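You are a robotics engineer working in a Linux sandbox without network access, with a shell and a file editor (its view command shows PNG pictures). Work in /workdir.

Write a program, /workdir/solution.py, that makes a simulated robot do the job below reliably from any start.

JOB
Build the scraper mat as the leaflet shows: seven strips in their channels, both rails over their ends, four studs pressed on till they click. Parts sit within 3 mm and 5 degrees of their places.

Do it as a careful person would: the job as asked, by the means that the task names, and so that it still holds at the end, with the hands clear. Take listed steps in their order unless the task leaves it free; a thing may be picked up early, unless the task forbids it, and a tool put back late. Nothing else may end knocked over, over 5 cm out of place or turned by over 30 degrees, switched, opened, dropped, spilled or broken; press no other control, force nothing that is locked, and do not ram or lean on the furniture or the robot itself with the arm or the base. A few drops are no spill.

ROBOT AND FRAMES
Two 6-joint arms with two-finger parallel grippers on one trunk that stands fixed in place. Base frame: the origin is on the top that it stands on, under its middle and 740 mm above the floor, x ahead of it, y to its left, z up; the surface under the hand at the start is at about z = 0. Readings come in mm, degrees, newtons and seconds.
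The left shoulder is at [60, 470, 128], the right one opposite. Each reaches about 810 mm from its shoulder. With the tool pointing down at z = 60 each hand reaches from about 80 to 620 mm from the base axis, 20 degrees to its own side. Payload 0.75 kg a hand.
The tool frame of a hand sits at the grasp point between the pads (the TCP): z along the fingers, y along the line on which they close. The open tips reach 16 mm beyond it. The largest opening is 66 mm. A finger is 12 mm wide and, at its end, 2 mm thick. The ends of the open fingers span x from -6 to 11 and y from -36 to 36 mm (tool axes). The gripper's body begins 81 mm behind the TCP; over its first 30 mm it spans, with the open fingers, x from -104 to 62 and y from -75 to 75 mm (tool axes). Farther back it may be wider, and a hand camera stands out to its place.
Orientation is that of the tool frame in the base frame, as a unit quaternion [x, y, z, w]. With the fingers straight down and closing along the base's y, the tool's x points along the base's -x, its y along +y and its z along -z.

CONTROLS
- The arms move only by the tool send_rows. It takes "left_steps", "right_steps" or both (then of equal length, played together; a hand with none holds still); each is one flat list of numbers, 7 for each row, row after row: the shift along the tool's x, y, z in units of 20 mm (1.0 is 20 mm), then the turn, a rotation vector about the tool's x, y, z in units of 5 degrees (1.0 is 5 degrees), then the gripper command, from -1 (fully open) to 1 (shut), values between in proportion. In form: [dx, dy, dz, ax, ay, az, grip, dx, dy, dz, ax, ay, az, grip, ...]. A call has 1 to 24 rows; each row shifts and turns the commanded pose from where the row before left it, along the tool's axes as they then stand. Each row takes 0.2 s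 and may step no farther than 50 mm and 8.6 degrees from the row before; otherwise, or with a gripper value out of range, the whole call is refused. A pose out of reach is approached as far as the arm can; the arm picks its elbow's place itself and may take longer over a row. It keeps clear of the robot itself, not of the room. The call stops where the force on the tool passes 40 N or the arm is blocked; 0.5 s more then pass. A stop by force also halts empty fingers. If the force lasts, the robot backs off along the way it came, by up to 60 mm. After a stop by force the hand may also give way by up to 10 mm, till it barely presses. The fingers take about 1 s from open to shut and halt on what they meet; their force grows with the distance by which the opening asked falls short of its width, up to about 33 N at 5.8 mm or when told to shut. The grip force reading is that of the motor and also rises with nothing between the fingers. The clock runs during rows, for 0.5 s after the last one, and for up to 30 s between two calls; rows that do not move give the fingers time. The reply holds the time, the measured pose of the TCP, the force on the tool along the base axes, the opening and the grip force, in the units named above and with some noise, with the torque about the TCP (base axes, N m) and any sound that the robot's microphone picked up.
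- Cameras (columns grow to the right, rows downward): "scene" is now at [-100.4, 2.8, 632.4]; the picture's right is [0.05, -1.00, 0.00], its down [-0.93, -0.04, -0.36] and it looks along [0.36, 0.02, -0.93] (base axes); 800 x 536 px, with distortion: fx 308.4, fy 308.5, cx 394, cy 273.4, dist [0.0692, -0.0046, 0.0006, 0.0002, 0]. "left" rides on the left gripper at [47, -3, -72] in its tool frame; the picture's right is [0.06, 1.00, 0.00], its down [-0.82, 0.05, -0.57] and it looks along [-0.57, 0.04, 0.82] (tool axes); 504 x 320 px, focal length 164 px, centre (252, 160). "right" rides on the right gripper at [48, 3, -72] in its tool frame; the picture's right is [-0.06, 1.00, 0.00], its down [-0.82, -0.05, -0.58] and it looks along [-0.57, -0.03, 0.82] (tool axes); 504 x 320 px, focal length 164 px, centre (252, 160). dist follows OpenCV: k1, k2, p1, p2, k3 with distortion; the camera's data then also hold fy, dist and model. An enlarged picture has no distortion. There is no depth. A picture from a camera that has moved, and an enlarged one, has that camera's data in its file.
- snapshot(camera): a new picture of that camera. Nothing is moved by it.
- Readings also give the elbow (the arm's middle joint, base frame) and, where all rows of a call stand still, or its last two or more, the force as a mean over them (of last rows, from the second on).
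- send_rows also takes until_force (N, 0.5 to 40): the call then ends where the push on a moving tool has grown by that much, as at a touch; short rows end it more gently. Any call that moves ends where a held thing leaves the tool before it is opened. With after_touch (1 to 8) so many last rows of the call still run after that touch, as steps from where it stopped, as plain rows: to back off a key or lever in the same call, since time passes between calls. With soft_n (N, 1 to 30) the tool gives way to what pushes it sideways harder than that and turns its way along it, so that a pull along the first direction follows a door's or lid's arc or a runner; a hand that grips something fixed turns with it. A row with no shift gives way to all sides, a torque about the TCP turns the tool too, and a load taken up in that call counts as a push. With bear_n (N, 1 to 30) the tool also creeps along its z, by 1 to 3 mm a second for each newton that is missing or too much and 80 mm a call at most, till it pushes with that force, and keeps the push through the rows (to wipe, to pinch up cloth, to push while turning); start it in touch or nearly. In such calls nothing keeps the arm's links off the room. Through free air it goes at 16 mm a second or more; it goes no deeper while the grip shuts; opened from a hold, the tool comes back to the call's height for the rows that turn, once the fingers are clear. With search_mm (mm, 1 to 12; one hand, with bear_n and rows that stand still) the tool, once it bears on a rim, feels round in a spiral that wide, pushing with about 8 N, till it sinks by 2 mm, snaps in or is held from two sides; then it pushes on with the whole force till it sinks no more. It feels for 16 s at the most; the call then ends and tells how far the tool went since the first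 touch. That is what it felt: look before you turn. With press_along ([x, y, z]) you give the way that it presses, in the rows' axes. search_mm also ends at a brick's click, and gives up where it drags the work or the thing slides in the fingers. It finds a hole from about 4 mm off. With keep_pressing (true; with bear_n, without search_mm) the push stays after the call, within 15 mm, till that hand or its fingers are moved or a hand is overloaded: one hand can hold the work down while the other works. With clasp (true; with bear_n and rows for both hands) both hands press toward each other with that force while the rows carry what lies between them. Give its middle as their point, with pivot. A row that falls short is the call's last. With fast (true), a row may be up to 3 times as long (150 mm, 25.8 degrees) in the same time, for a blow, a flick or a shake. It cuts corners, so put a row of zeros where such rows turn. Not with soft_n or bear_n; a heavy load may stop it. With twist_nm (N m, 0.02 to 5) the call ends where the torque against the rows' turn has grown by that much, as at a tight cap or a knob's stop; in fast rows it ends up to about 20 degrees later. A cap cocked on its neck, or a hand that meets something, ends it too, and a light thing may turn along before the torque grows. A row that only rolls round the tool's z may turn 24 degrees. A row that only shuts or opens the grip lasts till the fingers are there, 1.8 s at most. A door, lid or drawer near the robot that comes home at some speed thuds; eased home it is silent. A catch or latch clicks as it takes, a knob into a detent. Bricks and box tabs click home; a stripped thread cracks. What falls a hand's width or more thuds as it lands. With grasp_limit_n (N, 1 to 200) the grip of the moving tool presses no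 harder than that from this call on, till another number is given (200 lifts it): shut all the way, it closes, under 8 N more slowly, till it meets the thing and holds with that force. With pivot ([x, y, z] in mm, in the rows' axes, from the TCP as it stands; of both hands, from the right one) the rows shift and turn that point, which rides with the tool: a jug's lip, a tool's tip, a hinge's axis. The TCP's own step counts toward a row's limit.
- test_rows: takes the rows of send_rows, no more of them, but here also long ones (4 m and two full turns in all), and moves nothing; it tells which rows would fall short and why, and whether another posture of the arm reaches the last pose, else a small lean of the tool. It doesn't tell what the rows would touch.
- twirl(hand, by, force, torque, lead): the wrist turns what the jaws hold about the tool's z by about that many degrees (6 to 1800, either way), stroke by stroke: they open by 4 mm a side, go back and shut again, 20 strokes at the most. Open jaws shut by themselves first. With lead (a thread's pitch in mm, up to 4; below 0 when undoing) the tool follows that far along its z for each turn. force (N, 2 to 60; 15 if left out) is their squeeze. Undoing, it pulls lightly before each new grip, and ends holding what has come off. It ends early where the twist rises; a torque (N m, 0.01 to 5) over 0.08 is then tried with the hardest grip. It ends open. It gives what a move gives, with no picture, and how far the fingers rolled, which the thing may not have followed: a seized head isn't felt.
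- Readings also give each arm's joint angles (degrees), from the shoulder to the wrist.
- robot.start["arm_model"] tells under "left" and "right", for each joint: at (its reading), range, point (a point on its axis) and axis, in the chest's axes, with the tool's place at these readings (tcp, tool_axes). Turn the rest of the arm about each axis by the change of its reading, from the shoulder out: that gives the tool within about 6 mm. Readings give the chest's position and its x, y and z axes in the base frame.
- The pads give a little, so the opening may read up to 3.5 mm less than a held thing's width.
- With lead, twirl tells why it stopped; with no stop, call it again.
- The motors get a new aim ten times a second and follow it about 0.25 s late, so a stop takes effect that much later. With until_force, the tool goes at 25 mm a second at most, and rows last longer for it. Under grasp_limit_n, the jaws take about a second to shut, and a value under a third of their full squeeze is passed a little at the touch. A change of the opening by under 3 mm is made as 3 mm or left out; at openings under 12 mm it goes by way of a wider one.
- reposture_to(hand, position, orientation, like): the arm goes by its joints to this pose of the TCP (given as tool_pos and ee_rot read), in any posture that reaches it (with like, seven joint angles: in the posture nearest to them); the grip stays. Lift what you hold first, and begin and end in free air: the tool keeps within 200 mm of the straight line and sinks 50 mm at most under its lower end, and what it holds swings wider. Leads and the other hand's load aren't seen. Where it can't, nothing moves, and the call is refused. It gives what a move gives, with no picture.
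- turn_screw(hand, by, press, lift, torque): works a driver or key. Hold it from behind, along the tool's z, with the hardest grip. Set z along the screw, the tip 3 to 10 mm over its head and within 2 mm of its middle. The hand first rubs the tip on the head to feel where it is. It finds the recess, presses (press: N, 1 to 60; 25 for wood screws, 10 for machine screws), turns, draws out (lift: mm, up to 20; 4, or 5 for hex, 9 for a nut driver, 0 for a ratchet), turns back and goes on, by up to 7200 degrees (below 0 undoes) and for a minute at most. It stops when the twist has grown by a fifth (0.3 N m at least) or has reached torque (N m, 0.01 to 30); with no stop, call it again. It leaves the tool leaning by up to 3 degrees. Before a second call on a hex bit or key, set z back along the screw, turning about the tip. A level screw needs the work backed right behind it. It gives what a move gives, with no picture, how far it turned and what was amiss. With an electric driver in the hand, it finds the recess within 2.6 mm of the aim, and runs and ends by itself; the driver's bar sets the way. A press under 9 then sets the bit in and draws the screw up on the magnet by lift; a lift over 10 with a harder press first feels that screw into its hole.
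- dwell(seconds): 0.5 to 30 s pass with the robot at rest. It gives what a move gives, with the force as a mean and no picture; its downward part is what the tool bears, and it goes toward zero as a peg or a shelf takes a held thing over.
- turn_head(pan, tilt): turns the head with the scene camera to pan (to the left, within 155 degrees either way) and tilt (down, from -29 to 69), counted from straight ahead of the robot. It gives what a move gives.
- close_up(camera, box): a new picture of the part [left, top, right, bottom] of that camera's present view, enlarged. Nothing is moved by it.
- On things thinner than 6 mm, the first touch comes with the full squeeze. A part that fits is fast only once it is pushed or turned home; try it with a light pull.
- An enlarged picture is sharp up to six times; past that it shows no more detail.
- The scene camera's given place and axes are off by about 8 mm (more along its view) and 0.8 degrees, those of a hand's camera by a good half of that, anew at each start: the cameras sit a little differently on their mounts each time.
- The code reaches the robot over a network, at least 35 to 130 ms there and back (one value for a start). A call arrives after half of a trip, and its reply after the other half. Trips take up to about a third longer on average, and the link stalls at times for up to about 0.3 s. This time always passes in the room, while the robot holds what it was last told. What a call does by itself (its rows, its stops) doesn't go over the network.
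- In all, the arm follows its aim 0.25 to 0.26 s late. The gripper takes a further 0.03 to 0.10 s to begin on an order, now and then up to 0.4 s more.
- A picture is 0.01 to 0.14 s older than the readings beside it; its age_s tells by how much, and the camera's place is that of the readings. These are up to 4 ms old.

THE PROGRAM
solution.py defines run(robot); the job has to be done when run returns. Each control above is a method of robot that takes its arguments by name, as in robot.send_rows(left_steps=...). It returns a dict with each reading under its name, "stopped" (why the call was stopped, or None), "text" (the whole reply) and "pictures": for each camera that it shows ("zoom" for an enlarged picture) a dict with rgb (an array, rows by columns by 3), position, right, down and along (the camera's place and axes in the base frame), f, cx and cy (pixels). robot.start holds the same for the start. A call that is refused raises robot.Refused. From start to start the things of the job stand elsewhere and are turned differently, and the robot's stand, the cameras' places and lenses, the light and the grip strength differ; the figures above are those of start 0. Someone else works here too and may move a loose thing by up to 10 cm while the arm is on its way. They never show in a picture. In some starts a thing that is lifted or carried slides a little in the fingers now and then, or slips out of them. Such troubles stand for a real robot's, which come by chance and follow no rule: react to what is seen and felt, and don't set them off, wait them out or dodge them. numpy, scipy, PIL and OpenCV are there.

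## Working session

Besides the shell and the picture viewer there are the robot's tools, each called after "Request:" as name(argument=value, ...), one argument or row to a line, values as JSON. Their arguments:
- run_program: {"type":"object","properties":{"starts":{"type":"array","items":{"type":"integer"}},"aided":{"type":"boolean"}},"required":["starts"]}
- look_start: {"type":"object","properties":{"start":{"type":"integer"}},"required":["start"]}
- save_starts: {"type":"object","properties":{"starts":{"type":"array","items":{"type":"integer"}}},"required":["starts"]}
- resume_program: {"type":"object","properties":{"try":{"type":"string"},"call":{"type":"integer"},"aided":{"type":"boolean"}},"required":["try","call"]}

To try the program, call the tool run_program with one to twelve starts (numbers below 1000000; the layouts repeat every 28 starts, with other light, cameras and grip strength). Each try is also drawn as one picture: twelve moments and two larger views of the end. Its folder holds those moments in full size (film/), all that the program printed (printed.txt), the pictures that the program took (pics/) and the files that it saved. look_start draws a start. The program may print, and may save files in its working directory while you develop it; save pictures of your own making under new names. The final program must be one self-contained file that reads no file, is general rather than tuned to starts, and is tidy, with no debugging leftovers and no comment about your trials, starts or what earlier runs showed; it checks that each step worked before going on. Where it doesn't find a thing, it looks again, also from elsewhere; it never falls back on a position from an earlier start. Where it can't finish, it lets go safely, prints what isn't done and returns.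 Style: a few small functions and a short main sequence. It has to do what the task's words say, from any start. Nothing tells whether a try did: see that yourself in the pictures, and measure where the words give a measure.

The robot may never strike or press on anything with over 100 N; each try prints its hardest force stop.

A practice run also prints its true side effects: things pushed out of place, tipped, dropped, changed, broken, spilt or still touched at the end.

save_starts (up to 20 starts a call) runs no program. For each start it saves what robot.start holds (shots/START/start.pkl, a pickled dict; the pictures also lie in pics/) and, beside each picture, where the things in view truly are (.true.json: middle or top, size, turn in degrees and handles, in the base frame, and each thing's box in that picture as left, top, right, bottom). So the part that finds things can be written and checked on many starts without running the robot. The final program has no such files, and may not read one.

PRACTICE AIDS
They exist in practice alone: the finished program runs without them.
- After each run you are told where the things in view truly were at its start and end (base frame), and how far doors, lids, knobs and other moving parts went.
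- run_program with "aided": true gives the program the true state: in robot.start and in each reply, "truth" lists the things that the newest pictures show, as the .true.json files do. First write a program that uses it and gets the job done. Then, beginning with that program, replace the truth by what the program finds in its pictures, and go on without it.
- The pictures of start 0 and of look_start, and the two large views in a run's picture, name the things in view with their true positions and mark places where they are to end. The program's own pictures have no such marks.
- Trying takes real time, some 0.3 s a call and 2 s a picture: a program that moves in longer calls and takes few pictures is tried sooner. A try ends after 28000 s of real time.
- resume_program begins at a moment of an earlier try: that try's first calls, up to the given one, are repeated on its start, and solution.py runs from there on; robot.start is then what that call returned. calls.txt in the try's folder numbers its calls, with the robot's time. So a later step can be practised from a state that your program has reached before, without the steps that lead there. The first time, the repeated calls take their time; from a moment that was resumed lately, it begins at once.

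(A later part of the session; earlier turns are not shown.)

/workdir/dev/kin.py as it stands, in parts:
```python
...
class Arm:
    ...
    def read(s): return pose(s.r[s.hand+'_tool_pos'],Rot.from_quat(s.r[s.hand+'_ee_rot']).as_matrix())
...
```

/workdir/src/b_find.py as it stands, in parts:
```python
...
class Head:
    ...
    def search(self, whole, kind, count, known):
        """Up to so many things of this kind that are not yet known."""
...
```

```bash
cd /workdir; awk -F'[][]' '$2>=478 && $2<=595' runs/017_start112/log.txt | grep -v "PUSH\|TEXT" | cut -c1-200 | head -120
```

```text
[478]   r 1 at [ 412.5 -103.4   47. ] off [ 0.7 -0.7 -1. ] [-0.1 -0.1 -0.2] dq [-0.05  0.06  0.08 -0.16 -0.11  0.2 ] F [-11.5 -13.2  -2.4] gap 0.0 21.2 t 565.7
[479]   r 1 at [ 412.  -103.9   47. ] off [-0.5 -0.6  0. ] [-0.1  0.1 -0. ] dq [0.  0.  0.  0.  0.2 0. ] F [-11.6 -14.   -1.8] gap 0.0 21.1 t 566.5
[480]   r 1 at [ 410.8 -102.1   40.7] off [-1.   0.6  0.7] [-0.1 -0.   0.1] dq [ 0.15 -0.07 -0.03 -0.06  0.12  0.1 ] F [3.7 3.5 5.3] gap 0.0 21.4 t 567.2
[481]   r 1 at [ 411.  -102.7   39.2] off [-0.8 -0.1 -0.8] [0.  0.  0.2] dq [ 0.05 -0.07  0.27  0.04 -0.18 -0.2 ] F [0.2 1.6 3.4] gap 0.0 21.0 t 568.0
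[482]   r 1 at [ 411.8 -104.    38.8] off [-0.1 -1.3 -1.2] [-0.1  0.3 -0.4] dq [-0.15  0.03  0.17  0.14  0.02  0.2 ] F [ -9.8 -10.2  -1.4] gap 0.0 21.5 t 568.8
[483]   r 1 at [ 411.8 -102.3   40.8] off [-0.   0.3  0.8] [-0.1 -0.   0.2] dq [ 0.05  0.03 -0.23 -0.06  0.22 -0.1 ] F [-3.4 -3.7 -2.3] gap 0.0 21.2 t 569.6
[484]   r 6 at [ 412.8 -100.7   32.5] off [1.  1.9 3.5] [ 0.5 -0.4  0. ] dq [ 0.04 -0.31 -0.15  0.04 -0.21  0.  ] F [ 7.8  9.1 12. ] gap 0.0 21.6 t 571.4
[485]   r 6 at [ 412.9 -100.    32.4] off [ 4.   5.1 13.6] [ 1.7 -1.4 -0.2] dq [ 0.   -1.22 -0.53  0.08 -0.4   0.2 ] F [ 1.2 -1.3 14.4] gap 0.0 21.5 t 573.3
[486]   r 3 at [ 412.5 -100.5   32.2] off [ 4.9  6.  17.4] [ 2.1 -1.8 -0.2] dq [ 0.   -1.76 -0.35  0.08 -0.7   0.2 ] F [ 3.7  2.  18.7] gap 0.0 21.0 t 574.6
[487]   r 3 at [ 412.6 -101.    32.2] off [ 6.1  6.9 21.4] [ 2.4 -2.2 -0.4] dq [ 0.   -2.1  -0.57 -0.03 -0.6   0.4 ] F [-0.5 -3.  18.5] gap 0.0 21.7 t 575.8
[488]   r 3 at [ 412.6 -101.    32.2] off [ 7.4  8.3 25.5] [ 2.8 -2.6 -0.4] dq [ 0.   -2.44 -0.79 -0.03 -0.6   0.4 ] F [ 5.6  4.8 23. ] gap 0.0 21.3 t 577.0
[489]   r 3 at [ 412.6 -101.    32.2] off [ 8.7  9.7 29.4] [ 3.2 -3.  -0.4] dq [ 0.   -2.77 -1.01 -0.04 -0.61  0.4 ] F [-1.2 -1.9 22.5] gap 0.0 21.4 t 578.2
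[490]   r 3 at [ 412.3 -101.3   32.2] off [ 9.7 10.9 33.4] [ 3.6 -3.3 -0.4] dq [ 0.   -3.11 -1.23 -0.04 -0.51  0.4 ] F [-2.  -3.9 25.5] gap 0.0 21.1 t 579.4
[491]   r 3 at [ 412.7 -100.8   31.3] off [11.4 12.8 36.4] [ 4.1 -3.7 -0.4] dq [ 0.   -3.35 -1.45 -0.05 -0.71  0.4 ] F [ 6.8  7.9 28.2] gap 0.0 21.4 t 580.5
[492]   r 6 at [414.1 -99.7  35.2] off [1.3 1.  2.7] [ 0.4 -0.5 -0.3] dq [ 0.  -0.3  0.  -0.1 -0.3  0.3] F [-2.7 -3.7 -5.8] gap 0.0 21.4 t 582.3
[493]   r 6 at [414.7 -99.3  83.1] off [ 0.6  0.5 -2.1] [-0.1 -0.1  0. ] dq [ 0.02  0.24 -0.01 -0.09 -0.23 -0.01] F [-1.8 -0.1 -7.1] gap 0.0 21.7 t 584.1
[493] PRESS -> done
[494]   r 20 at [ 299.6 -469.   281. ] off [-0.4  1.2  1. ] [-0.1 -0.1  0.1] dq [ 0.44 -0.05 -0.15 -0.15  0.14  0.29] F [ 0.9  0.7 -7.6] gap 0.0 21.4 t 588.9
[495]   refit bed match 1.00 1.00 moved [-0.07 -0.03 -0.   -0.   -0.   -0.02] at [302.2  34.9  -0.    0.    0.    0.2]
[495]   refit stud match 1.00 1.00 moved [-0.44  0.64 -0.   -0.   -0.   -0.  ] at [ 411.  -102.5   20.     0.    -0.    40.2]
[495] SEATED stud True
[495] DO_STEP -> ok
[495] DO_STEP stud [-109. -138.]
[496]   refit bed match 1.00 1.00 moved [ 0.   -0.01 -0.   -0.   -0.   -0.  ] at [302.2  34.9  -0.    0.    0.    0.2]
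[497]   refit leaflet match 1.00 1.00 moved [-1.37  0.   -0.    0.   -0.   -0.1 ] at [493.9  35.4   0.    0.   -0.    0.1]
[497]   refit stud match 1.00 1.00 moved [-0.02 -0.09 -0.    0.    0.    0.  ] at [ 454.9 -171.3    0.    -0.    -0.     0. ]
[497] PICK right stud -12 0 cost 1.3 [ 455.  -171.2    0.    -0.    -0.    60. ] [ 193.7 -103.5   20.     0.    -0.    80.2]
[498]   r 18 at [ 456.3 -174.7   74.5] off [ 1.3 -3.5  2.5] [ 0.2  0.1 -0.7] dq [-0.48 -0.43  0.2   0.17  0.15  0.16] F [-11.3  -9.   -1.6] gap 40.9 0.1 t 594.0
[499]   learn r 200 match 0.92 0.88 112 shift [-1.6 -0.1 -0.9] [ 0.09  0.5  -0.31] 
[499]   learn r 1 match 0.93 0.89 110 shift [ 0.  -0.  -0.1] [ 0.03  0.04 -0.  ] 
[499]   refit stud match 1.00 1.00 moved [-0.01 -0.02 -0.   -0.   -0.    0.  ] at [ 455.  -171.2    0.    -0.    -0.    60. ]
[500]   r 3 at [ 456.3 -169.8   19.9] off [ 1.4  1.4 -0.1] [ 0.  -0.1  0.1] dq [ 0.04  0.31 -0.51 -0.03  0.13 -0.08] F [3.5 1.5 4. ] gap 40.9 0.0 t 595.3
[501]   learn r 200 match 1.00 1.00 48 shift [0.2 0.5 1.2] [ 0.05 -0.   -0.06] 
[501]   learn r 1 match 1.00 1.00 48 shift [-0.  -0.   0.1] [ 0.03  0.02 -0.02] 
[501]   refit stud match 1.00 1.00 moved [ 0.04  0.04  0.   -0.   -0.   -0.  ] at [ 454.9 -171.2    0.    -0.    -0.    60. ]
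[502]   r 4 at [ 454.5 -171.7    5.4] off [-0.4 -0.6  0.4] [-0.1 -0.1  0.3] dq [ 0.03 -0.16  0.19 -0.15 -0.04 -0.23] F [2.1 1.7 4.9] gap 40.9 0.1 t 596.8
[503]   r 1 at [ 453.  -171.1    4.5] off [-1.5  0.6 -0.9] [0.3 0.3 0. ] dq [ 0.   0.   0.2  0.5 -0.1 -0.3] F [ 0.2 -0.2  7.3] gap 18.6 27.0 t 597.9
[504]   r 5 at [ 453.8 -170.9   51.2] off [ 0.8  0.2 -3.3] [ 0.2 -0.1 -0.1] dq [-0.08  0.26  0.29  0.17 -0.7  -0.06] F [-0.8 -0.7 -9.4] gap 18.6 26.9 t 599.5
[504] PICK -> [0.9 0.  0.5 0.  0.  0. ]
[505]   r 13 at [ 195.2 -103.6   76.2] off [1.6 0.8 1.7] [0.2 0.1 0.1] dq [-0.29  0.02 -0.36  0.25  0.24 -0.45] F [ 5.8 13.5 -1.7] gap 18.6 26.8 t 602.9
[505] SIGHT
[506]   refit bed match 1.00 1.00 moved [ 0.  -0.1 -0.   0.  -0.   0. ] at [302.2  34.8  -0.    0.    0.    0.2]
[507]   learn r 200 match 0.92 0.81 340 shift [-2.  -0.1 -0. ] [-0.65 -0.55  0.24] [ 0.  0. -0.  0.  0.  0.]
[507]   learn r 1 match 0.92 0.80 344 shift [-0.2  0.2 -0.3] [-0.09 -0.11 -0.05] [ 0.  0. -0.  0.  0.  0.]
[507]   learn r 100 match 1.00 1.00 24 shift [0. 0. 0.] [ 0. -0. -0.] [-0.3  0.  -0.1  0.  -0.   0. ]
[507]   learn r 100 match 0.00 0.00 0 shift [0. 0. 0.] [ 0. -0. -0.] [ 0. -0.  0. -0. -0.  0.]
[507] SIGHT -> [-109.5 -137.3   71.3   -0.9   -0.1   80.2] grip [-0.4  0.  -4.6  0.  12.  -0. ]
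[507] THREAD_ON
[508]   r 4 at [ 192.  -104.5   43.6] off [-1.7 -0.4  2. ] [-0.2 -0.2 -0. ] dq [ 0.38 -0.28 -0.09 -0.48  0.49  0.68] F [-0.3  2.6  6.3] gap 18.6 27.1 t 604.5
[509]   r 1 at [ 193.  -105.3   40.1] off [-0.6 -1.2 -1.5] [-0.4 -0.1 -0.1] dq [ 0.18  0.12  0.11 -0.38  0.09  0.48] F [-0.4  2.5  6.1] gap 18.6 27.4 t 605.3
[510]   r 1 at [ 193.4 -104.    41.1] off [-0.2  0.2 -0.5] [0.2 0.2 0.1] dq [-0.12  0.02  0.11  0.42 -0.21 -0.42] F [-1.1 -0.3 -8.8] gap 18.6 27.3 t 606.1
[510] SIGHT
[511]   refit bed match 1.00 1.00 moved [ 0. -0.  0.  0. -0.  0.] at [302.2  34.8  -0.    0.    0.    0.2]
[512]   learn r 200 match 0.87 0.81 288 shift [-0.1 -0.   0.8] [ 0.29 -0.04 -0.09] [ 0. -0.  0. -0. -0.  0.]
[512]   learn r 1 match 0.86 0.82 290 shift [-0.1 -0.1  0.2] [ 0.08  0.01 -0.01] [ 0. -0.  0. -0. -0.  0.]
[512]   learn r 100 match 1.00 1.00 24 shift [0. 0. 0.] [-0.  0.  0.] [-0. -0. -0.  0. -0.  0.]
[512]   learn r 100 match 0.00 0.00 0 shift [0. 0. 0.] [-0.  0.  0.] [ 0. -0.  0. -0.  0. -0.]
[512] SIGHT -> [-109.4 -137.9   37.4    0.6   -0.2   80. ] grip [-0.4 -0.  -4.7  0.  12.  -0. ]
[513]   r 1 at [ 194.3 -104.5   36.8] off [ 0.7 -0.3  2.2] [ 0.3 -0.2 -0.1] dq [-0.06 -0.42  0.17 -0.12 -0.09  0.16] F [1.4 2.  6.2] gap 18.6 27.0 t 607.1
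[514]   r 1 at [ 191.7 -104.9   32.7] off [-1.9 -0.7 -1.9] [-0.4  0.5  0.3] dq [ 0.04  0.28 -0.03  0.48  0.31 -0.54] F [ -5.4 -11.7  -0.4] gap 18.6 27.0 t 607.9
[515]   r 1 at [ 194.4 -103.4   35.1] off [0.8 0.7 0.5] [ 0.2 -0.1  0.1] dq [-0.06 -0.02 -0.03 -0.02 -0.19 -0.14] F [ 1.5  6.1 -5.4] gap 18.6 27.4 t 608.7
[516]   r 1 at [ 194.7 -103.3   35.8] off [1.1 0.8 1.1] [ 0.3 -0.1 -0.4] dq [-0.06 -0.12 -0.03 -0.12 -0.19  0.46] F [ 4.  11.  -1.2] gap 18.6 26.7 t 609.5
[517]   r 1 at [ 193.2 -105.    35. ] off [-0.4 -0.9  0.4] [-0.1  0.2 -0. ] dq [-0.06 -0.12  0.07  0.18  0.21 -0.14] F [0.3 0.9 3.4] gap 18.6 27.3 t 610.2
[517] SIGHT
[518]   refit bed match 1.00 1.00 moved [ 0. -0. -0.  0. -0.  0.] at [302.2  34.8  -0.    0.    0.    0.2]
[519]   learn r 200 match 0.91 0.94 268 shift [-0.1  0.2  0.3] [0.08 0.03 0.  ] [ 0. -0.  0. -0.  0. -0.]
[519]   learn r 1 match 0.91 0.93 268 shift [-0.  -0.   0.1] [0.02 0.02 0.01] [ 0. -0.  0. -0.  0. -0.]
[519]   learn r 100 match 1.00 1.00 24 shift [0. 0. 0.] [ 0.  0. -0.] [-0.1 -0.   0.   0.  -0.2 -0. ]
[519]   learn r 100 match 0.00 0.00 0 shift [0. 0. 0.] [ 0.  0. -0.] [-0.  0.  0. -0.  0.  0.]
[519] SIGHT -> [-109.5 -138.8   30.9    0.3    0.1   80. ] grip [-0.5 -0.  -4.6  0.  11.9 -0. ]
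[520]   r 1 at [ 194.2 -105.8   33.3] off [ 0.6 -1.8 -1.3] [-0.3 -0.  -0. ] dq [-0.1   0.02  0.23 -0.15 -0.02  0.  ] F [-1.6 -8.7  2.5] gap 18.6 27.1 t 611.3
[521]   r 1 at [ 194.1 -104.1   34.7] off [ 0.4 -0.   0.1] [-0.1 -0.1 -0.1] dq [-0.    0.02 -0.07 -0.15  0.08  0.2 ] F [-1.6 -6.6  0.3] gap 18.6 27.0 t 612.0
[522]   r 4 at [ 193.9 -100.7   32.3] off [0.3 3.3 3.7] [ 0.6 -0.2  0.3] dq [ 0.09 -0.22 -0.42  0.08 -0.03 -0.21] F [ 1.   2.1 10.8] gap 18.6 26.9 t 613.4
[523]   r 3 at [193.9 -96.5  28.3] off [0.3 7.5 7.7] [ 1.5 -0.5  0.3] dq [ 0.28 -0.51 -0.78  0.09 -0.29 -0.09] F [ 1.1  3.2 14.5] gap 18.5 27.0 t 614.6
[523] THREAD_ON -> [-108.7 -130.4   23.7    0.9   -1.5   80.3]
[524]   r 1 at [193.3 -98.3  23.8] off [-0.6 -1.8 -4.5] [-0.6  0.2 -0. ] dq [ 0.   0.5  0.2  0.  -0.1  0. ] F [-0.9 -4.2 -5.3] gap 28.5 0.0 t 615.9
[525]   r 6 at [193.5 -96.2  77.3] off [0.1 2.1 3.5] [ 0.7 -0.1  0.3] dq [-0.04 -0.33 -0.18  0.3  -0.18 -0.49] F [-0.1 -0.2 -8.7] gap 28.5 0.0 t 617.7
[525] PRESS
[526]   r 3 at [194.3 -98.1  49.7] off [-0.1  1.5  1.8] [ 0.3 -0.3 -0. ] dq [ 0.21 -0.16 -0.1  -0.32 -0.16  0.41] F [0.7 2.3 5.2] gap 0.0 18.2 t 618.9
[527]   r 1 at [ 194.9 -100.3   47.4] off [ 0.5 -0.6 -0.6] [-0.3  0.   0.1] dq [-0.09  0.14 -0.1  -0.02  0.24 -0.19] F [-1.6 -2.2  2.4] gap 0.0 18.1 t 619.6
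[528]   r 1 at [ 194.5 -101.2   46.8] off [-0.3 -0.9 -0.6] [-0.2  0.1  0. ] dq [0.  0.  0.1 0.  0.1 0. ] F [-3.  -2.8  3. ] gap 0.0 18.6 t 620.4
[529]   r 1 at [194.2 -98.5  41.7] off [-0.2  1.2  1.7] [-0.1  0.1 -0.4] dq [ 0.11  0.04 -0.46 -0.1   0.49  0.62] F [2.2 2.3 5.6] gap 0.0 18.2 t 621.2
[530]   r 1 at [193.1 -99.6  39.4] off [-1.3  0.1 -0.6] [0.2 0.  0.4] dq [ 0.11 -0.06  0.24  0.2  -0.31 -0.38] F [1.1 9.8 5.8] gap 0.0 18.8 t 622.0
[531]   r 1 at [194.7 -99.7  39.4] off [ 0.3 -0.1 -0.6] [ 0.2 -0.2  0. ] dq [ 0.01 -0.06  0.24 -0.1  -0.41  0.02] F [-2.8 -5.8  2.9] gap 0.0 18.5 t 622.8
[532]   r 6 at [195.9 -99.4  38.4] off [1.5 0.2 9.4] [ 0.6 -0.2 -0. ] dq [-0.21 -1.2  -0.29 -0.02  0.86 -0.12] F [-2.3 -2.5 20.2] gap 0.0 18.5 t 624.7
[533]   r 8 at [ 197.5 -103.    37.3] off [4.  3.2 9.1] [ 1.5 -0.4 -0.1] dq [-0.5  -1.08 -0.25  0.32 -0.22 -0.6 ] F [6.4 9.  4.5] gap 0.0 18.9 t 626.9
[534]   r 2 at [ 202.9 -106.6   35. ] off [10.   1.7  9.7] [ 1.4 -0.8 -0.5] dq [-1.2  -1.05 -0.47 -0.17  0.01 -0.6 ] F [ 6.4  1.2 16. ] gap 0.0 18.8 t 627.8
[535]   r 2 at [ 203.2 -107.3   34.2] off [11.   3.1 11.9] [ 1.6 -1.  -0.5] dq [-1.2  -1.21 -0.7  -0.36  0.04 -0.5 ] F [ 7.   0.9 18.1] gap 0.0 18.7 t 628.8
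[536]   r 2 at [ 204.4 -111.7   30.3] off [13.   0.9 10.9] [ 1.5 -1.1 -0.6] dq [-1.5  -1.28 -0.42 -0.55 -0.02 -0.6 ] F [ 7.7 -3.6 16.6] gap 0.0 18.4 t 629.8
[537]   r 2 at [ 204.  -112.7   28.8] off [13.3  2.1 12.3] [ 1.6 -1.2 -0.6] dq [-1.5  -1.34 -0.64 -0.55  0.11 -0.6 ] F [ 6.8 -3.2 17.7] gap 0.0 19.1 t 630.8
[538]   r 2 at [ 203.8 -113.7   28.2] off [13.9  3.2 14.6] [ 1.9 -1.3 -0.9] dq [-1.5  -1.61 -0.77 -0.64  0.14 -0.2 ] F [ 8.5 -1.9 22.1] gap 0.0 19.5 t 631.8
[539]   r 2 at [ 203.8 -113.9   28.5] off [14.6  5.3 17.8] [ 2.5 -1.5 -1. ] dq [-1.5  -1.97 -0.89 -0.63 -0.02 -0.1 ] F [ 9.9  2.6 27.3] gap 0.0 21.2 t 632.8
[540]   r 2 at [ 203.1 -114.3   28. ] off [14.7  7.  20.1] [ 2.9 -1.7 -0.9] dq [-1.4  -2.24 -1.02 -0.72 -0.09 -0.1 ] F [ 9.6 -1.  32.8] gap 0.0 21.3 t 633.8
[541]   r 2 at [ 202.9 -115.    27.5] off [15.2  8.6 22.4] [ 3.4 -1.9 -1. ] dq [-1.4  -2.5  -1.14 -0.72 -0.16  0.  ] F [11.2  3.4 35.9] gap 0.0 21.1 t 634.8
[542]   r 2 at [ 200.9 -123.8   18.4] off [14.   2.1 16.1] [ 2.1 -1.6 -0.6] dq [-1.5  -2.17 -0.37 -0.91  0.08 -0.3 ] F [  5.  -12.7  23.9] gap 0.0 18.6 t 635.8
[543]   r 2 at [ 189.4 -130.4    0.6] off [ 3.3 -2.2  1. ] [-0.1 -0.1 -0.1] dq [-0.5  -0.23  0.11 -0.2   0.21 -0.3 ] F [ 1.6 -0.7 10. ] gap 0.0 18.8 t 636.8
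[544]   r 2 at [ 189.1 -130.3    0.6] off [3.8 0.2 3.7] [ 0.4 -0.3 -0. ] dq [-0.5  -0.5  -0.11 -0.09  0.14 -0.4 ] F [ 1.3 -2.9 11.7] gap 0.0 18.6 t 637.7
[545]   r 7 at [ 196.3 -105.7   33.1] off [ 0.4 -6.3 -5.3] [-1.4  0.5  0.1] dq [-0.4  0.4  0.4  0.1  0.7 -0.5] F [ -2.3  -3.5 -10.2] gap 0.0 20.3 t 639.7
[546]   r 5 at [ 196.  -107.9   80.9] off [-0.3 -2.2 -2.2] [-0.3  0.1 -0.1] dq [-0.04 -0.02  0.44 -0.06 -0.11  0.06] F [-0.8  0.6 -7.6] gap 0.0 20.7 t 641.3
[547]   r 4 at [195.4 -97.7  49.6] off [1.  1.9 1.6] [-0.   0.1 -0.1] dq [-0.09  0.24 -0.7   0.08  0.54  0.01] F [0.7 1.4 4.7] gap 0.0 20.8 t 642.7
[548]   r 1 at [ 194.3 -100.6   46.4] off [-0.2 -1.  -1.6] [-0.   0.1  0.2] dq [-0.09  0.04  0.3   0.18 -0.26 -0.39] F [ 5.7 13.9 -1.5] gap 0.0 20.8 t 643.6
[549]   r 1 at [ 194.6 -100.6   47. ] off [ 0.3 -0.   0.6] [ 0.3 -0.2 -0.1] dq [ 0.  -0.2  0.2 -0.1 -0.3  0.1] F [ 5.8 13.  -1.3] gap 0.0 21.4 t 644.4
[550]   r 1 at [ 194.7 -100.3   41.2] off [ 0.3 -0.6  1.2] [-0.1 -0.1  0. ] dq [ 0.01 -0.16 -0.06 -0.2   0.29  0.12] F [-0.4  0.   5.3] gap 0.0 20.4 t 645.1
[551]   r 1 at [ 194.8 -100.    39.2] off [ 0.4 -0.3 -0.8] [-0.2 -0.1 -0. ] dq [ 0.01  0.14 -0.06 -0.2   0.09  0.12] F [ 0.4 -1.1  4.4] gap 0.0 21.2 t 645.9
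[552]   r 1 at [193.8 -98.9  39.6] off [-0.6  0.7 -0.4] [ 0.2  0.2 -0.1] dq [ 0.01  0.04  0.04  0.3  -0.21 -0.08] F [ 4.7 11.3 -3.2] gap 0.0 20.6 t 646.7
[553]   r 1 at [194.2 -99.2  41. ] off [-0.2  0.5  1. ] [ 0.2  0.  -0.1] dq [ 0.01 -0.16  0.04  0.1  -0.11  0.02] F [ 2.2  7.2 -6.8] gap 0.0 21.2 t 647.5
[554]   r 1 at [195.3 -99.4  41.6] off [0.9 0.2 1.6] [ 0.2 -0.3 -0.2] dq [ 0.01 -0.26  0.04 -0.3  -0.11  0.32] F [-1.9 -6.8  2.4] gap 0.0 20.6 t 648.3
[555]   r 7 at [193.5 -96.4  33.5] off [-0.9  3.2  4.5] [ 0.5 -0.   0.2] dq [ 0.19 -0.3  -0.49  0.18  0.26 -0.12] F [ 1.3 -0.1 11.6] gap 0.0 21.4 t 650.2
[556]   r 4 at [193.8 -96.7  33.1] off [2.6 6.6 9.8] [ 1.8 -0.4  0.2] dq [-0.2  -0.89 -0.64  0.43 -0.32 -0.7 ] F [ 0.9  1.  13.8] gap 0.0 21.0 t 651.6
[557]   r 2 at [193.1 -97.2  32.6] off [ 2.6  8.3 12.3] [ 2.3 -0.4 -0.1] dq [-0.2  -1.15 -0.76  0.63 -0.39 -0.5 ] F [ 2.2  3.6 19.4] gap 0.0 20.8 t 652.6
[558]   r 2 at [193.3 -97.3  32.6] off [ 3.6 10.3 15.2] [ 2.8 -0.7  0.2] dq [-0.2  -1.42 -0.99  0.54 -0.45 -0.7 ] F [ 3.1  8.2 17.9] gap 0.0 20.0 t 653.6
[559]   r 2 at [193.4 -97.2  32.2] off [ 4.4 12.6 17.8] [ 3.4 -0.9  0.2] dq [-0.2  -1.69 -1.11  0.55 -0.72 -0.7 ] F [ 4.8  9.9 20.7] gap 0.0 19.4 t 654.6
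[560]   r 2 at [ 190.5 -101.1   26.4] off [ 2.2 10.8 14.9] [ 2.8 -0.6  0.2] dq [ 0.   -1.45 -0.93  0.56 -0.49 -0.5 ] F [ 3.7  6.7 21.7] gap 0.0 19.1 t 655.5
[561]   r 2 at [ 191.  -101.3   26.4] off [ 3.4 12.8 17.8] [ 3.3 -0.9 -0.1] dq [ 0.   -1.72 -1.15  0.37 -0.55 -0.1 ] F [ 5.6  9.2 26.7] gap 0.0 20.5 t 656.5
[562]   r 2 at [ 191.  -101.    26.4] off [ 4.1 15.4 20.7] [ 3.9 -1.3  0.2] dq [ 0.1  -1.99 -1.38  0.17 -0.72 -0.2 ] F [ 5.6 13.7 30.3] gap 0.0 19.8 t 657.6
[563]   r 2 at [ 190.6 -101.3   26.7] off [ 4.4 17.3 23.7] [ 4.4 -1.4  0.1] dq [ 0.1  -2.35 -1.5   0.28 -0.79 -0.2 ] F [ 6.1 14.2 34.1] gap 0.0 19.4 t 658.6
[564]   r 2 at [ 190.4 -101.3   26.6] off [ 5.  19.6 26.5] [ 4.9 -1.6  0. ] dq [ 0.2  -2.62 -1.72  0.09 -0.85  0.1 ] F [ 4.4  7.9 32.7] gap 0.0 20.2 t 659.6
[565] STOPPED stopped in row 2 (right hand): the force on the tool passed its limit at 42 N (the readings are from after the stop); the commanded pose is now the measured one
[565]   r 2 at [ 190.9 -101.1   26.7] off [0. 0. 0.] [-0. -0. -0.] dq [0. 0. 0. 0. 0. 0.] F [0.7 0.2 0.6] gap 0.0 19.5 t 660.8
[566]   r 6 at [ 190.2 -100.7   87.9] off [-0.7  0.4  2.9] [ 0.7 -0.   0.3] dq [-0.03 -0.6   0.3   0.35 -0.38 -0.49] F [-1.2  0.9 -8.1] gap 0.0 21.2 t 662.5
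```

View /workdir/runs/017_start112/film.png

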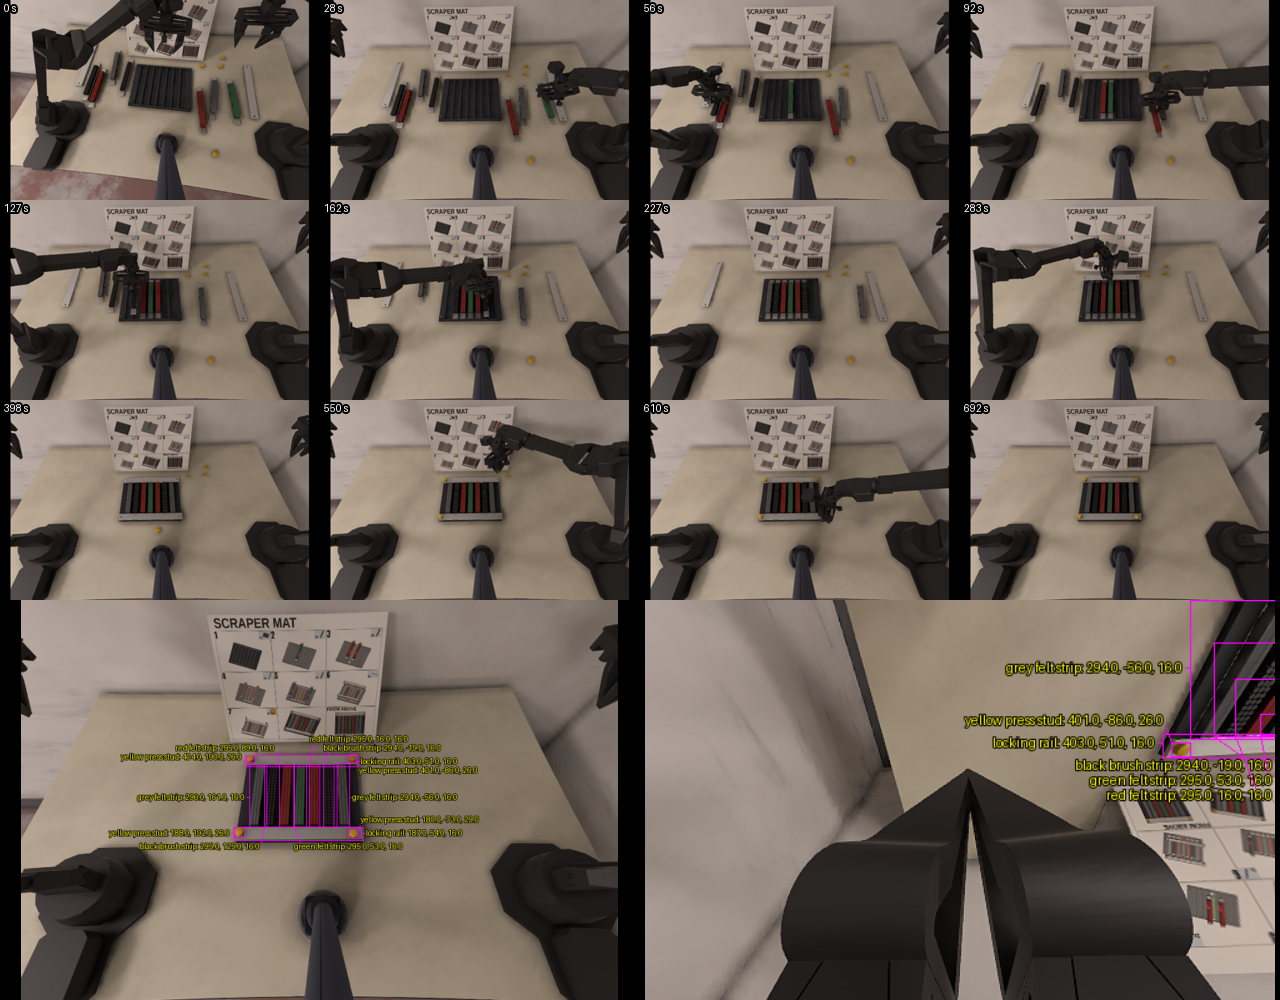

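```bash
cd /workdir; for d in runs/016_* runs/017_*; do python3 - $d <<'E'
import sys,re
L=open(sys.argv[1]+'/log.txt').read().split('\n')
kind=None;out=[]
for i,l in enumerate(L):
    if 'PICK left' in l or 'PICK right' in l: p=l.split();kind=p[3];side=p[2];lean=p[4]
    if 'THREAD_ON ->' in l and kind=='stud':
        j=i
        while 'SIGHT ->' not in L[j]: j-=1
        moves=[re.search(r'at \[(.*?)\] off \[(.*?)\]',m).group(2).split() for m in L[j+1:i] if ' off ' in m]
        k=i
        while k<len(L)-1 and 'PRESS ->' not in L[k] and 'TROUBLE' not in L[k]: k+=1
        cl=[m.split()[2] for m in L[i:k] if 'CLICK' in m]
        print(sys.argv[1][-3:],l.split()[0],side[0],lean,re.search(r'-> \[(.*?)\]',l).group(1).split()[:3],'|',' ; '.join(','.join(m) for m in moves[-4:]),'| click',cl[:1])
E
done
```

```text
106 [437] l 0 ['109.', '137.3', '17.8'] | 0.9,1.1,0. ; 0.1,0.2,-0.2 ; -0.2,-0.6,1. ; -0.,-0.7,1.8 | click ['22']
106 [489] l 0 ['-108.4', '137.5', '20.2'] | 0.5,0.1,-1.5 ; 0.2,-0.7,2.2 ; -1.1,-0.7,1.9 ; 0.6,-0.5,4.2 | click ['16']
106 [530] r -12 ['111.9', '-138.5', '24.'] | 0.6,-0.2,-0.3 ; 2.2,-0.8,2.2 ; 2.8,-0.6,8. | click ['19']
106 [586] r 24 ['-109.4', '-137.7', '22.4'] | 0.2,-0.1,0.7 ; 0.5,-0.4,0.2 ; -0.5,0.2,0.5 ; -0.4,0.3,6.4 | click ['22']
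107 [431] l 0 ['109.', '137.9', '21.1'] | 0.4,0.4,0.1 ; -0.6,0.5,-0.1 ; 0.,-0.1,5.1 | click ['19']
107 [503] l 0 ['-107.8', '137.', '19.8'] | -0.7,-0.9,1.4 ; 0.5,0.3,0.9 ; 0.2,-0.5,0.1 ; 1.2,-1.,3.8 | click ['22']
107 [548] r -12 ['110.', '-135.3', '24.'] | -1.3,-1.4,-3.5 ; 0.7,0.2,2. ; 0.4,1.9,4.2 ; 0.9,2.7,8. | click []
107 [591] r -12 ['110.', '-136.4', '23.6'] | -0.8,-1.1,-2. ; -0.6,0.2,-0.3 ; 0.6,1.1,5.9 ; 1.,1.5,7.7 | click []
107 [631] r -12 ['109.6', '-137.8', '19.5'] | -0.6,0.7,1.6 ; -0.1,0.2,3.1 ; -0.6,-0.8,0.1 ; 0.6,0.1,3.5 | click []
107 [675] r -12 ['110.', '-137.9', '20.8'] | -0.3,1.5,0.7 ; -0.1,0.2,0.1 ; -0.2,-1.3,1.9 ; 1.,0.1,4.8 | click []
107 [711] r -12 ['109.2', '-136.6', '22.5'] | 0.3,-0.1,-0.3 ; -1.,0.6,0.7 ; 0.2,1.4,6.5 | click []
107 [751] r -12 ['109.4', '-138.3', '21.9'] | 0.,1.2,1.4 ; 1.5,0.3,1.5 ; -0.3,-1.2,1.2 ; 0.4,-0.4,5.9 | click []
107 [794] r -12 ['109.8', '-136.4', '19.7'] | -1.8,-0.5,-0.5 ; 0.2,-0.7,0.2 ; 0.4,1.1,-0. ; 0.8,1.5,3.7 | click []
108 [455] l 0 ['109.3', '137.6', '20.7'] | -0.9,0.8,0.4 ; 1.1,-0.4,1.2 ; 0.8,0.2,1.8 ; 0.3,-0.4,4.7 | click ['25']
108 [504] l 0 ['-108.', '136.9', '18.4'] | -1.,1.2,-1.2 ; -0.,0.,0.2 ; 0.6,-0.6,1. ; 1.,-1.,2.4 | click ['16']
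108 [547] r -24 ['109.6', '-137.2', '21.8'] | 0.1,0.8,0.5 ; 0.5,0.8,1.4 ; 0.2,0.4,5.5 ; 0.5,0.8,5.8 | click ['22']
108 [593] r 0 ['-108.6', '-136.', '19.9'] | -0.6,-0.3,-1.9 ; -0.,0.3,-0.6 ; 0.6,1.4,2.9 ; 0.3,2.,3.9 | click ['22']
109 [375] l 0 ['108.4', '138.2', '22.'] | -0.7,0.9,0.1 ; 0.1,0.7,0. ; -0.4,0.,2. ; -0.6,0.2,6. | click ['31']
109 [428] r -24 ['-107.8', '140.5', '22.1'] | 0.1,0.7,0.3 ; 0.8,-0.5,1.3 ; 0.8,1.1,8.9 ; 1.2,1.2,5.1 | click ['28']
109 [497] r 12 ['108.1', '-137.7', '18.2'] | -0.1,0.3,2.1 ; 0.4,-0.2,0.5 ; -0.3,0.,-0.9 ; -0.8,0.3,2.2 | click ['25']
109 [543] r 24 ['-108.7', '-137.6', '19.3'] | 0.8,-0.5,1.9 ; 0.1,0.,-0.2 ; -0.,-0.2,-0.8 ; 0.3,0.4,3.4 | click ['19']
110 [452] l -24 ['109.3', '136.6', '19.4'] | -0.5,0.6,-1.2 ; -0.8,-1.2,0. ; -1.2,-0.3,1.8 ; 0.3,-1.3,3.4 | click ['31']
110 [504] r -24 ['-108.1', '139.2', '20.6'] | -1.1,-1.2,-2.1 ; 0.9,1.,1.7 ; 0.5,0.4,1.3 ; 0.9,1.2,4.6 | click ['22']
110 [557] r 0 ['109.5', '-137.3', '19.8'] | 0.5,0.3,1.3 ; 0.6,0.3,0.3 ; 1.2,0.9,3.4 ; 0.4,0.7,3.8 | click ['13']
110 [598] r 0 ['-108.7', '-137.7', '17.6'] | -0.5,-0.4,-1. ; -0.1,-0.3,-0.6 ; 0.3,0.6,0. ; 0.2,0.3,1.6 | click ['19']
112 [367] l 0 ['109.3', '137.8', '19.9'] | 0.4,-0.3,0.4 ; 1.4,0.9,3.5 ; 0.3,-0.2,3.9 | click ['19']
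112 [427] l 0 ['-108.4', '138.8', '19.1'] | -0.1,0.4,-1.6 ; -0.4,-0.2,0.4 ; 0.5,-0.2,0.8 ; 0.6,0.8,3.1 | click ['25']
112 [474] r 0 ['109.8', '-137.', '20.9'] | -0.2,-1.4,-1.4 ; 0.,0.5,0.1 ; -0.1,0.,1.9 ; 0.7,1.,4.9 | click ['28']
112 [523] r -12 ['-108.7', '-130.4', '23.7'] | 0.6,-1.8,-1.3 ; 0.4,-0.,0.1 ; 0.3,3.3,3.7 ; 0.3,7.5,7.7 | click []
114 [409] l -24 ['110.1', '136.7', '19.7'] | -0.,0.1,-0.6 ; -0.9,-1.5,0.8 ; 1.1,-1.3,3.7 | click ['31']
114 [481] l 0 ['-108.1', '137.7', '21.9'] | 0.7,0.7,0.8 ; 0.3,-0.1,0.2 ; 0.3,-0.6,1.5 ; 0.9,-0.3,5.9 | click ['22']
114 [528] r -12 ['110.2', '-136.2', '22.'] | -0.5,0.1,0.4 ; 1.,-1.4,0.5 ; 2.3,-0.1,8.9 ; 1.2,0.5,5. | click ['22']
114 [595] r 0 ['-108.5', '-137.3', '20.2'] | 0.3,-0.5,0.7 ; 0.1,0.2,-0.7 ; -0.2,-0.,0.7 ; 0.5,0.6,4.2 | click ['19']
116 [423] l 0 ['109.9', '137.5', '22.3'] | 0.5,1.1,-0.7 ; -0.,0.4,0.3 ; 0.6,-0.7,2.4 ; 0.8,-0.5,6.3 | click ['16']
116 [501] l -24 ['-105.9', '137.4', '23.6'] | 3.7,-3.,7.6 ; 5.6,-2.1,8.1 ; 2.9,-3.6,8. ; 4.6,-2.2,6.5 | click []
116 [620] l 0 ['-107.2', '136.7', '19.6'] | -1.1,-0.9,-0.3 ; -0.9,0.2,-1.1 ; 1.2,0.3,1.4 ; 1.7,-1.2,3.6 | click ['22']
116 [677] r -24 ['109.', '-136.5', '20.9'] | 0.1,-0.6,-2.2 ; 1.2,-0.8,1.4 ; -0.3,0.9,0.2 ; -0.,1.5,4.9 | click ['22']
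117 [445] l 0 ['108.7', '137.8', '20.9'] | -0.1,0.1,-0.4 ; 0.3,-0.2,1.6 ; -0.3,-0.2,4.9 | click ['28']
117 [512] l 0 ['-108.2', '137.1', '18.4'] | 0.1,-0.4,-0.3 ; -0.,-0.3,0.5 ; 0.8,-0.9,2.4 | click ['16']
117 [558] r -12 ['109.3', '-136.6', '17.8'] | 0.6,-1.3,-1.2 ; -0.1,-0.5,0.3 ; -0.9,1.1,-0.5 ; 0.3,1.4,1.8 | click ['19']
117 [604] r 0 ['-109.8', '-137.', '22.5'] | 0.7,1.7,1.6 ; 1.,-1.1,-0.8 ; -0.2,0.4,0.8 ; -0.8,1.,6.5 | click ['13']
118 [399] l -24 ['109.3', '137.4', '21.'] | -0.8,-1.,2.1 ; -0.1,0.8,-2.5 ; 0.7,-0.3,0.5 ; 0.3,-0.6,5. | click ['19']
119 [425] l 0 ['109.9', '137.7', '19.4'] | 0.4,0.8,0.5 ; 1.,0.4,1.7 ; 0.3,-0.7,0.4 ; 0.8,-0.3,3.4 | click ['19']
119 [481] l 0 ['-107.8', '136.9', '18.8'] | -0.2,0.,0.5 ; 1.,0.2,-0.1 ; 1.2,-1.,2.8 | click ['22']
119 [531] r -12 ['109.7', '-136.3', '18.9'] | 0.4,-1.8,-0.4 ; -1.,0.3,0.6 ; 0.5,-0.1,-0.5 ; 0.7,1.7,2.9 | click ['19']
119 [574] r 0 ['-109.', '-136.6', '18.2'] | 0.8,-1.3,0.4 ; 0.2,-0.3,-0.1 ; -0.1,1.,0.9 ; -0.1,1.4,2.2 | click ['13']
120 [396] l -24 ['114.8', '136.4', '24.5'] | 4.7,-0.9,9.5 ; 5.6,-1.9,8.2 ; 6.6,0.2,8.6 ; 3.7,-1.5,7.5 | click []
121 [529] l -12 ['109.2', '138.2', '21.1'] | -0.1,-0.1,-0.4 ; -0.4,-0.4,1. ; 0.2,0.2,5.1 | click ['31']
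121 [584] r -24 ['-108.6', '139.6', '18.7'] | 0.2,0.9,0.3 ; 0.2,-1.,0.2 ; -1.,-1.3,0.3 ; 0.4,1.6,2.7 | click ['19']
```

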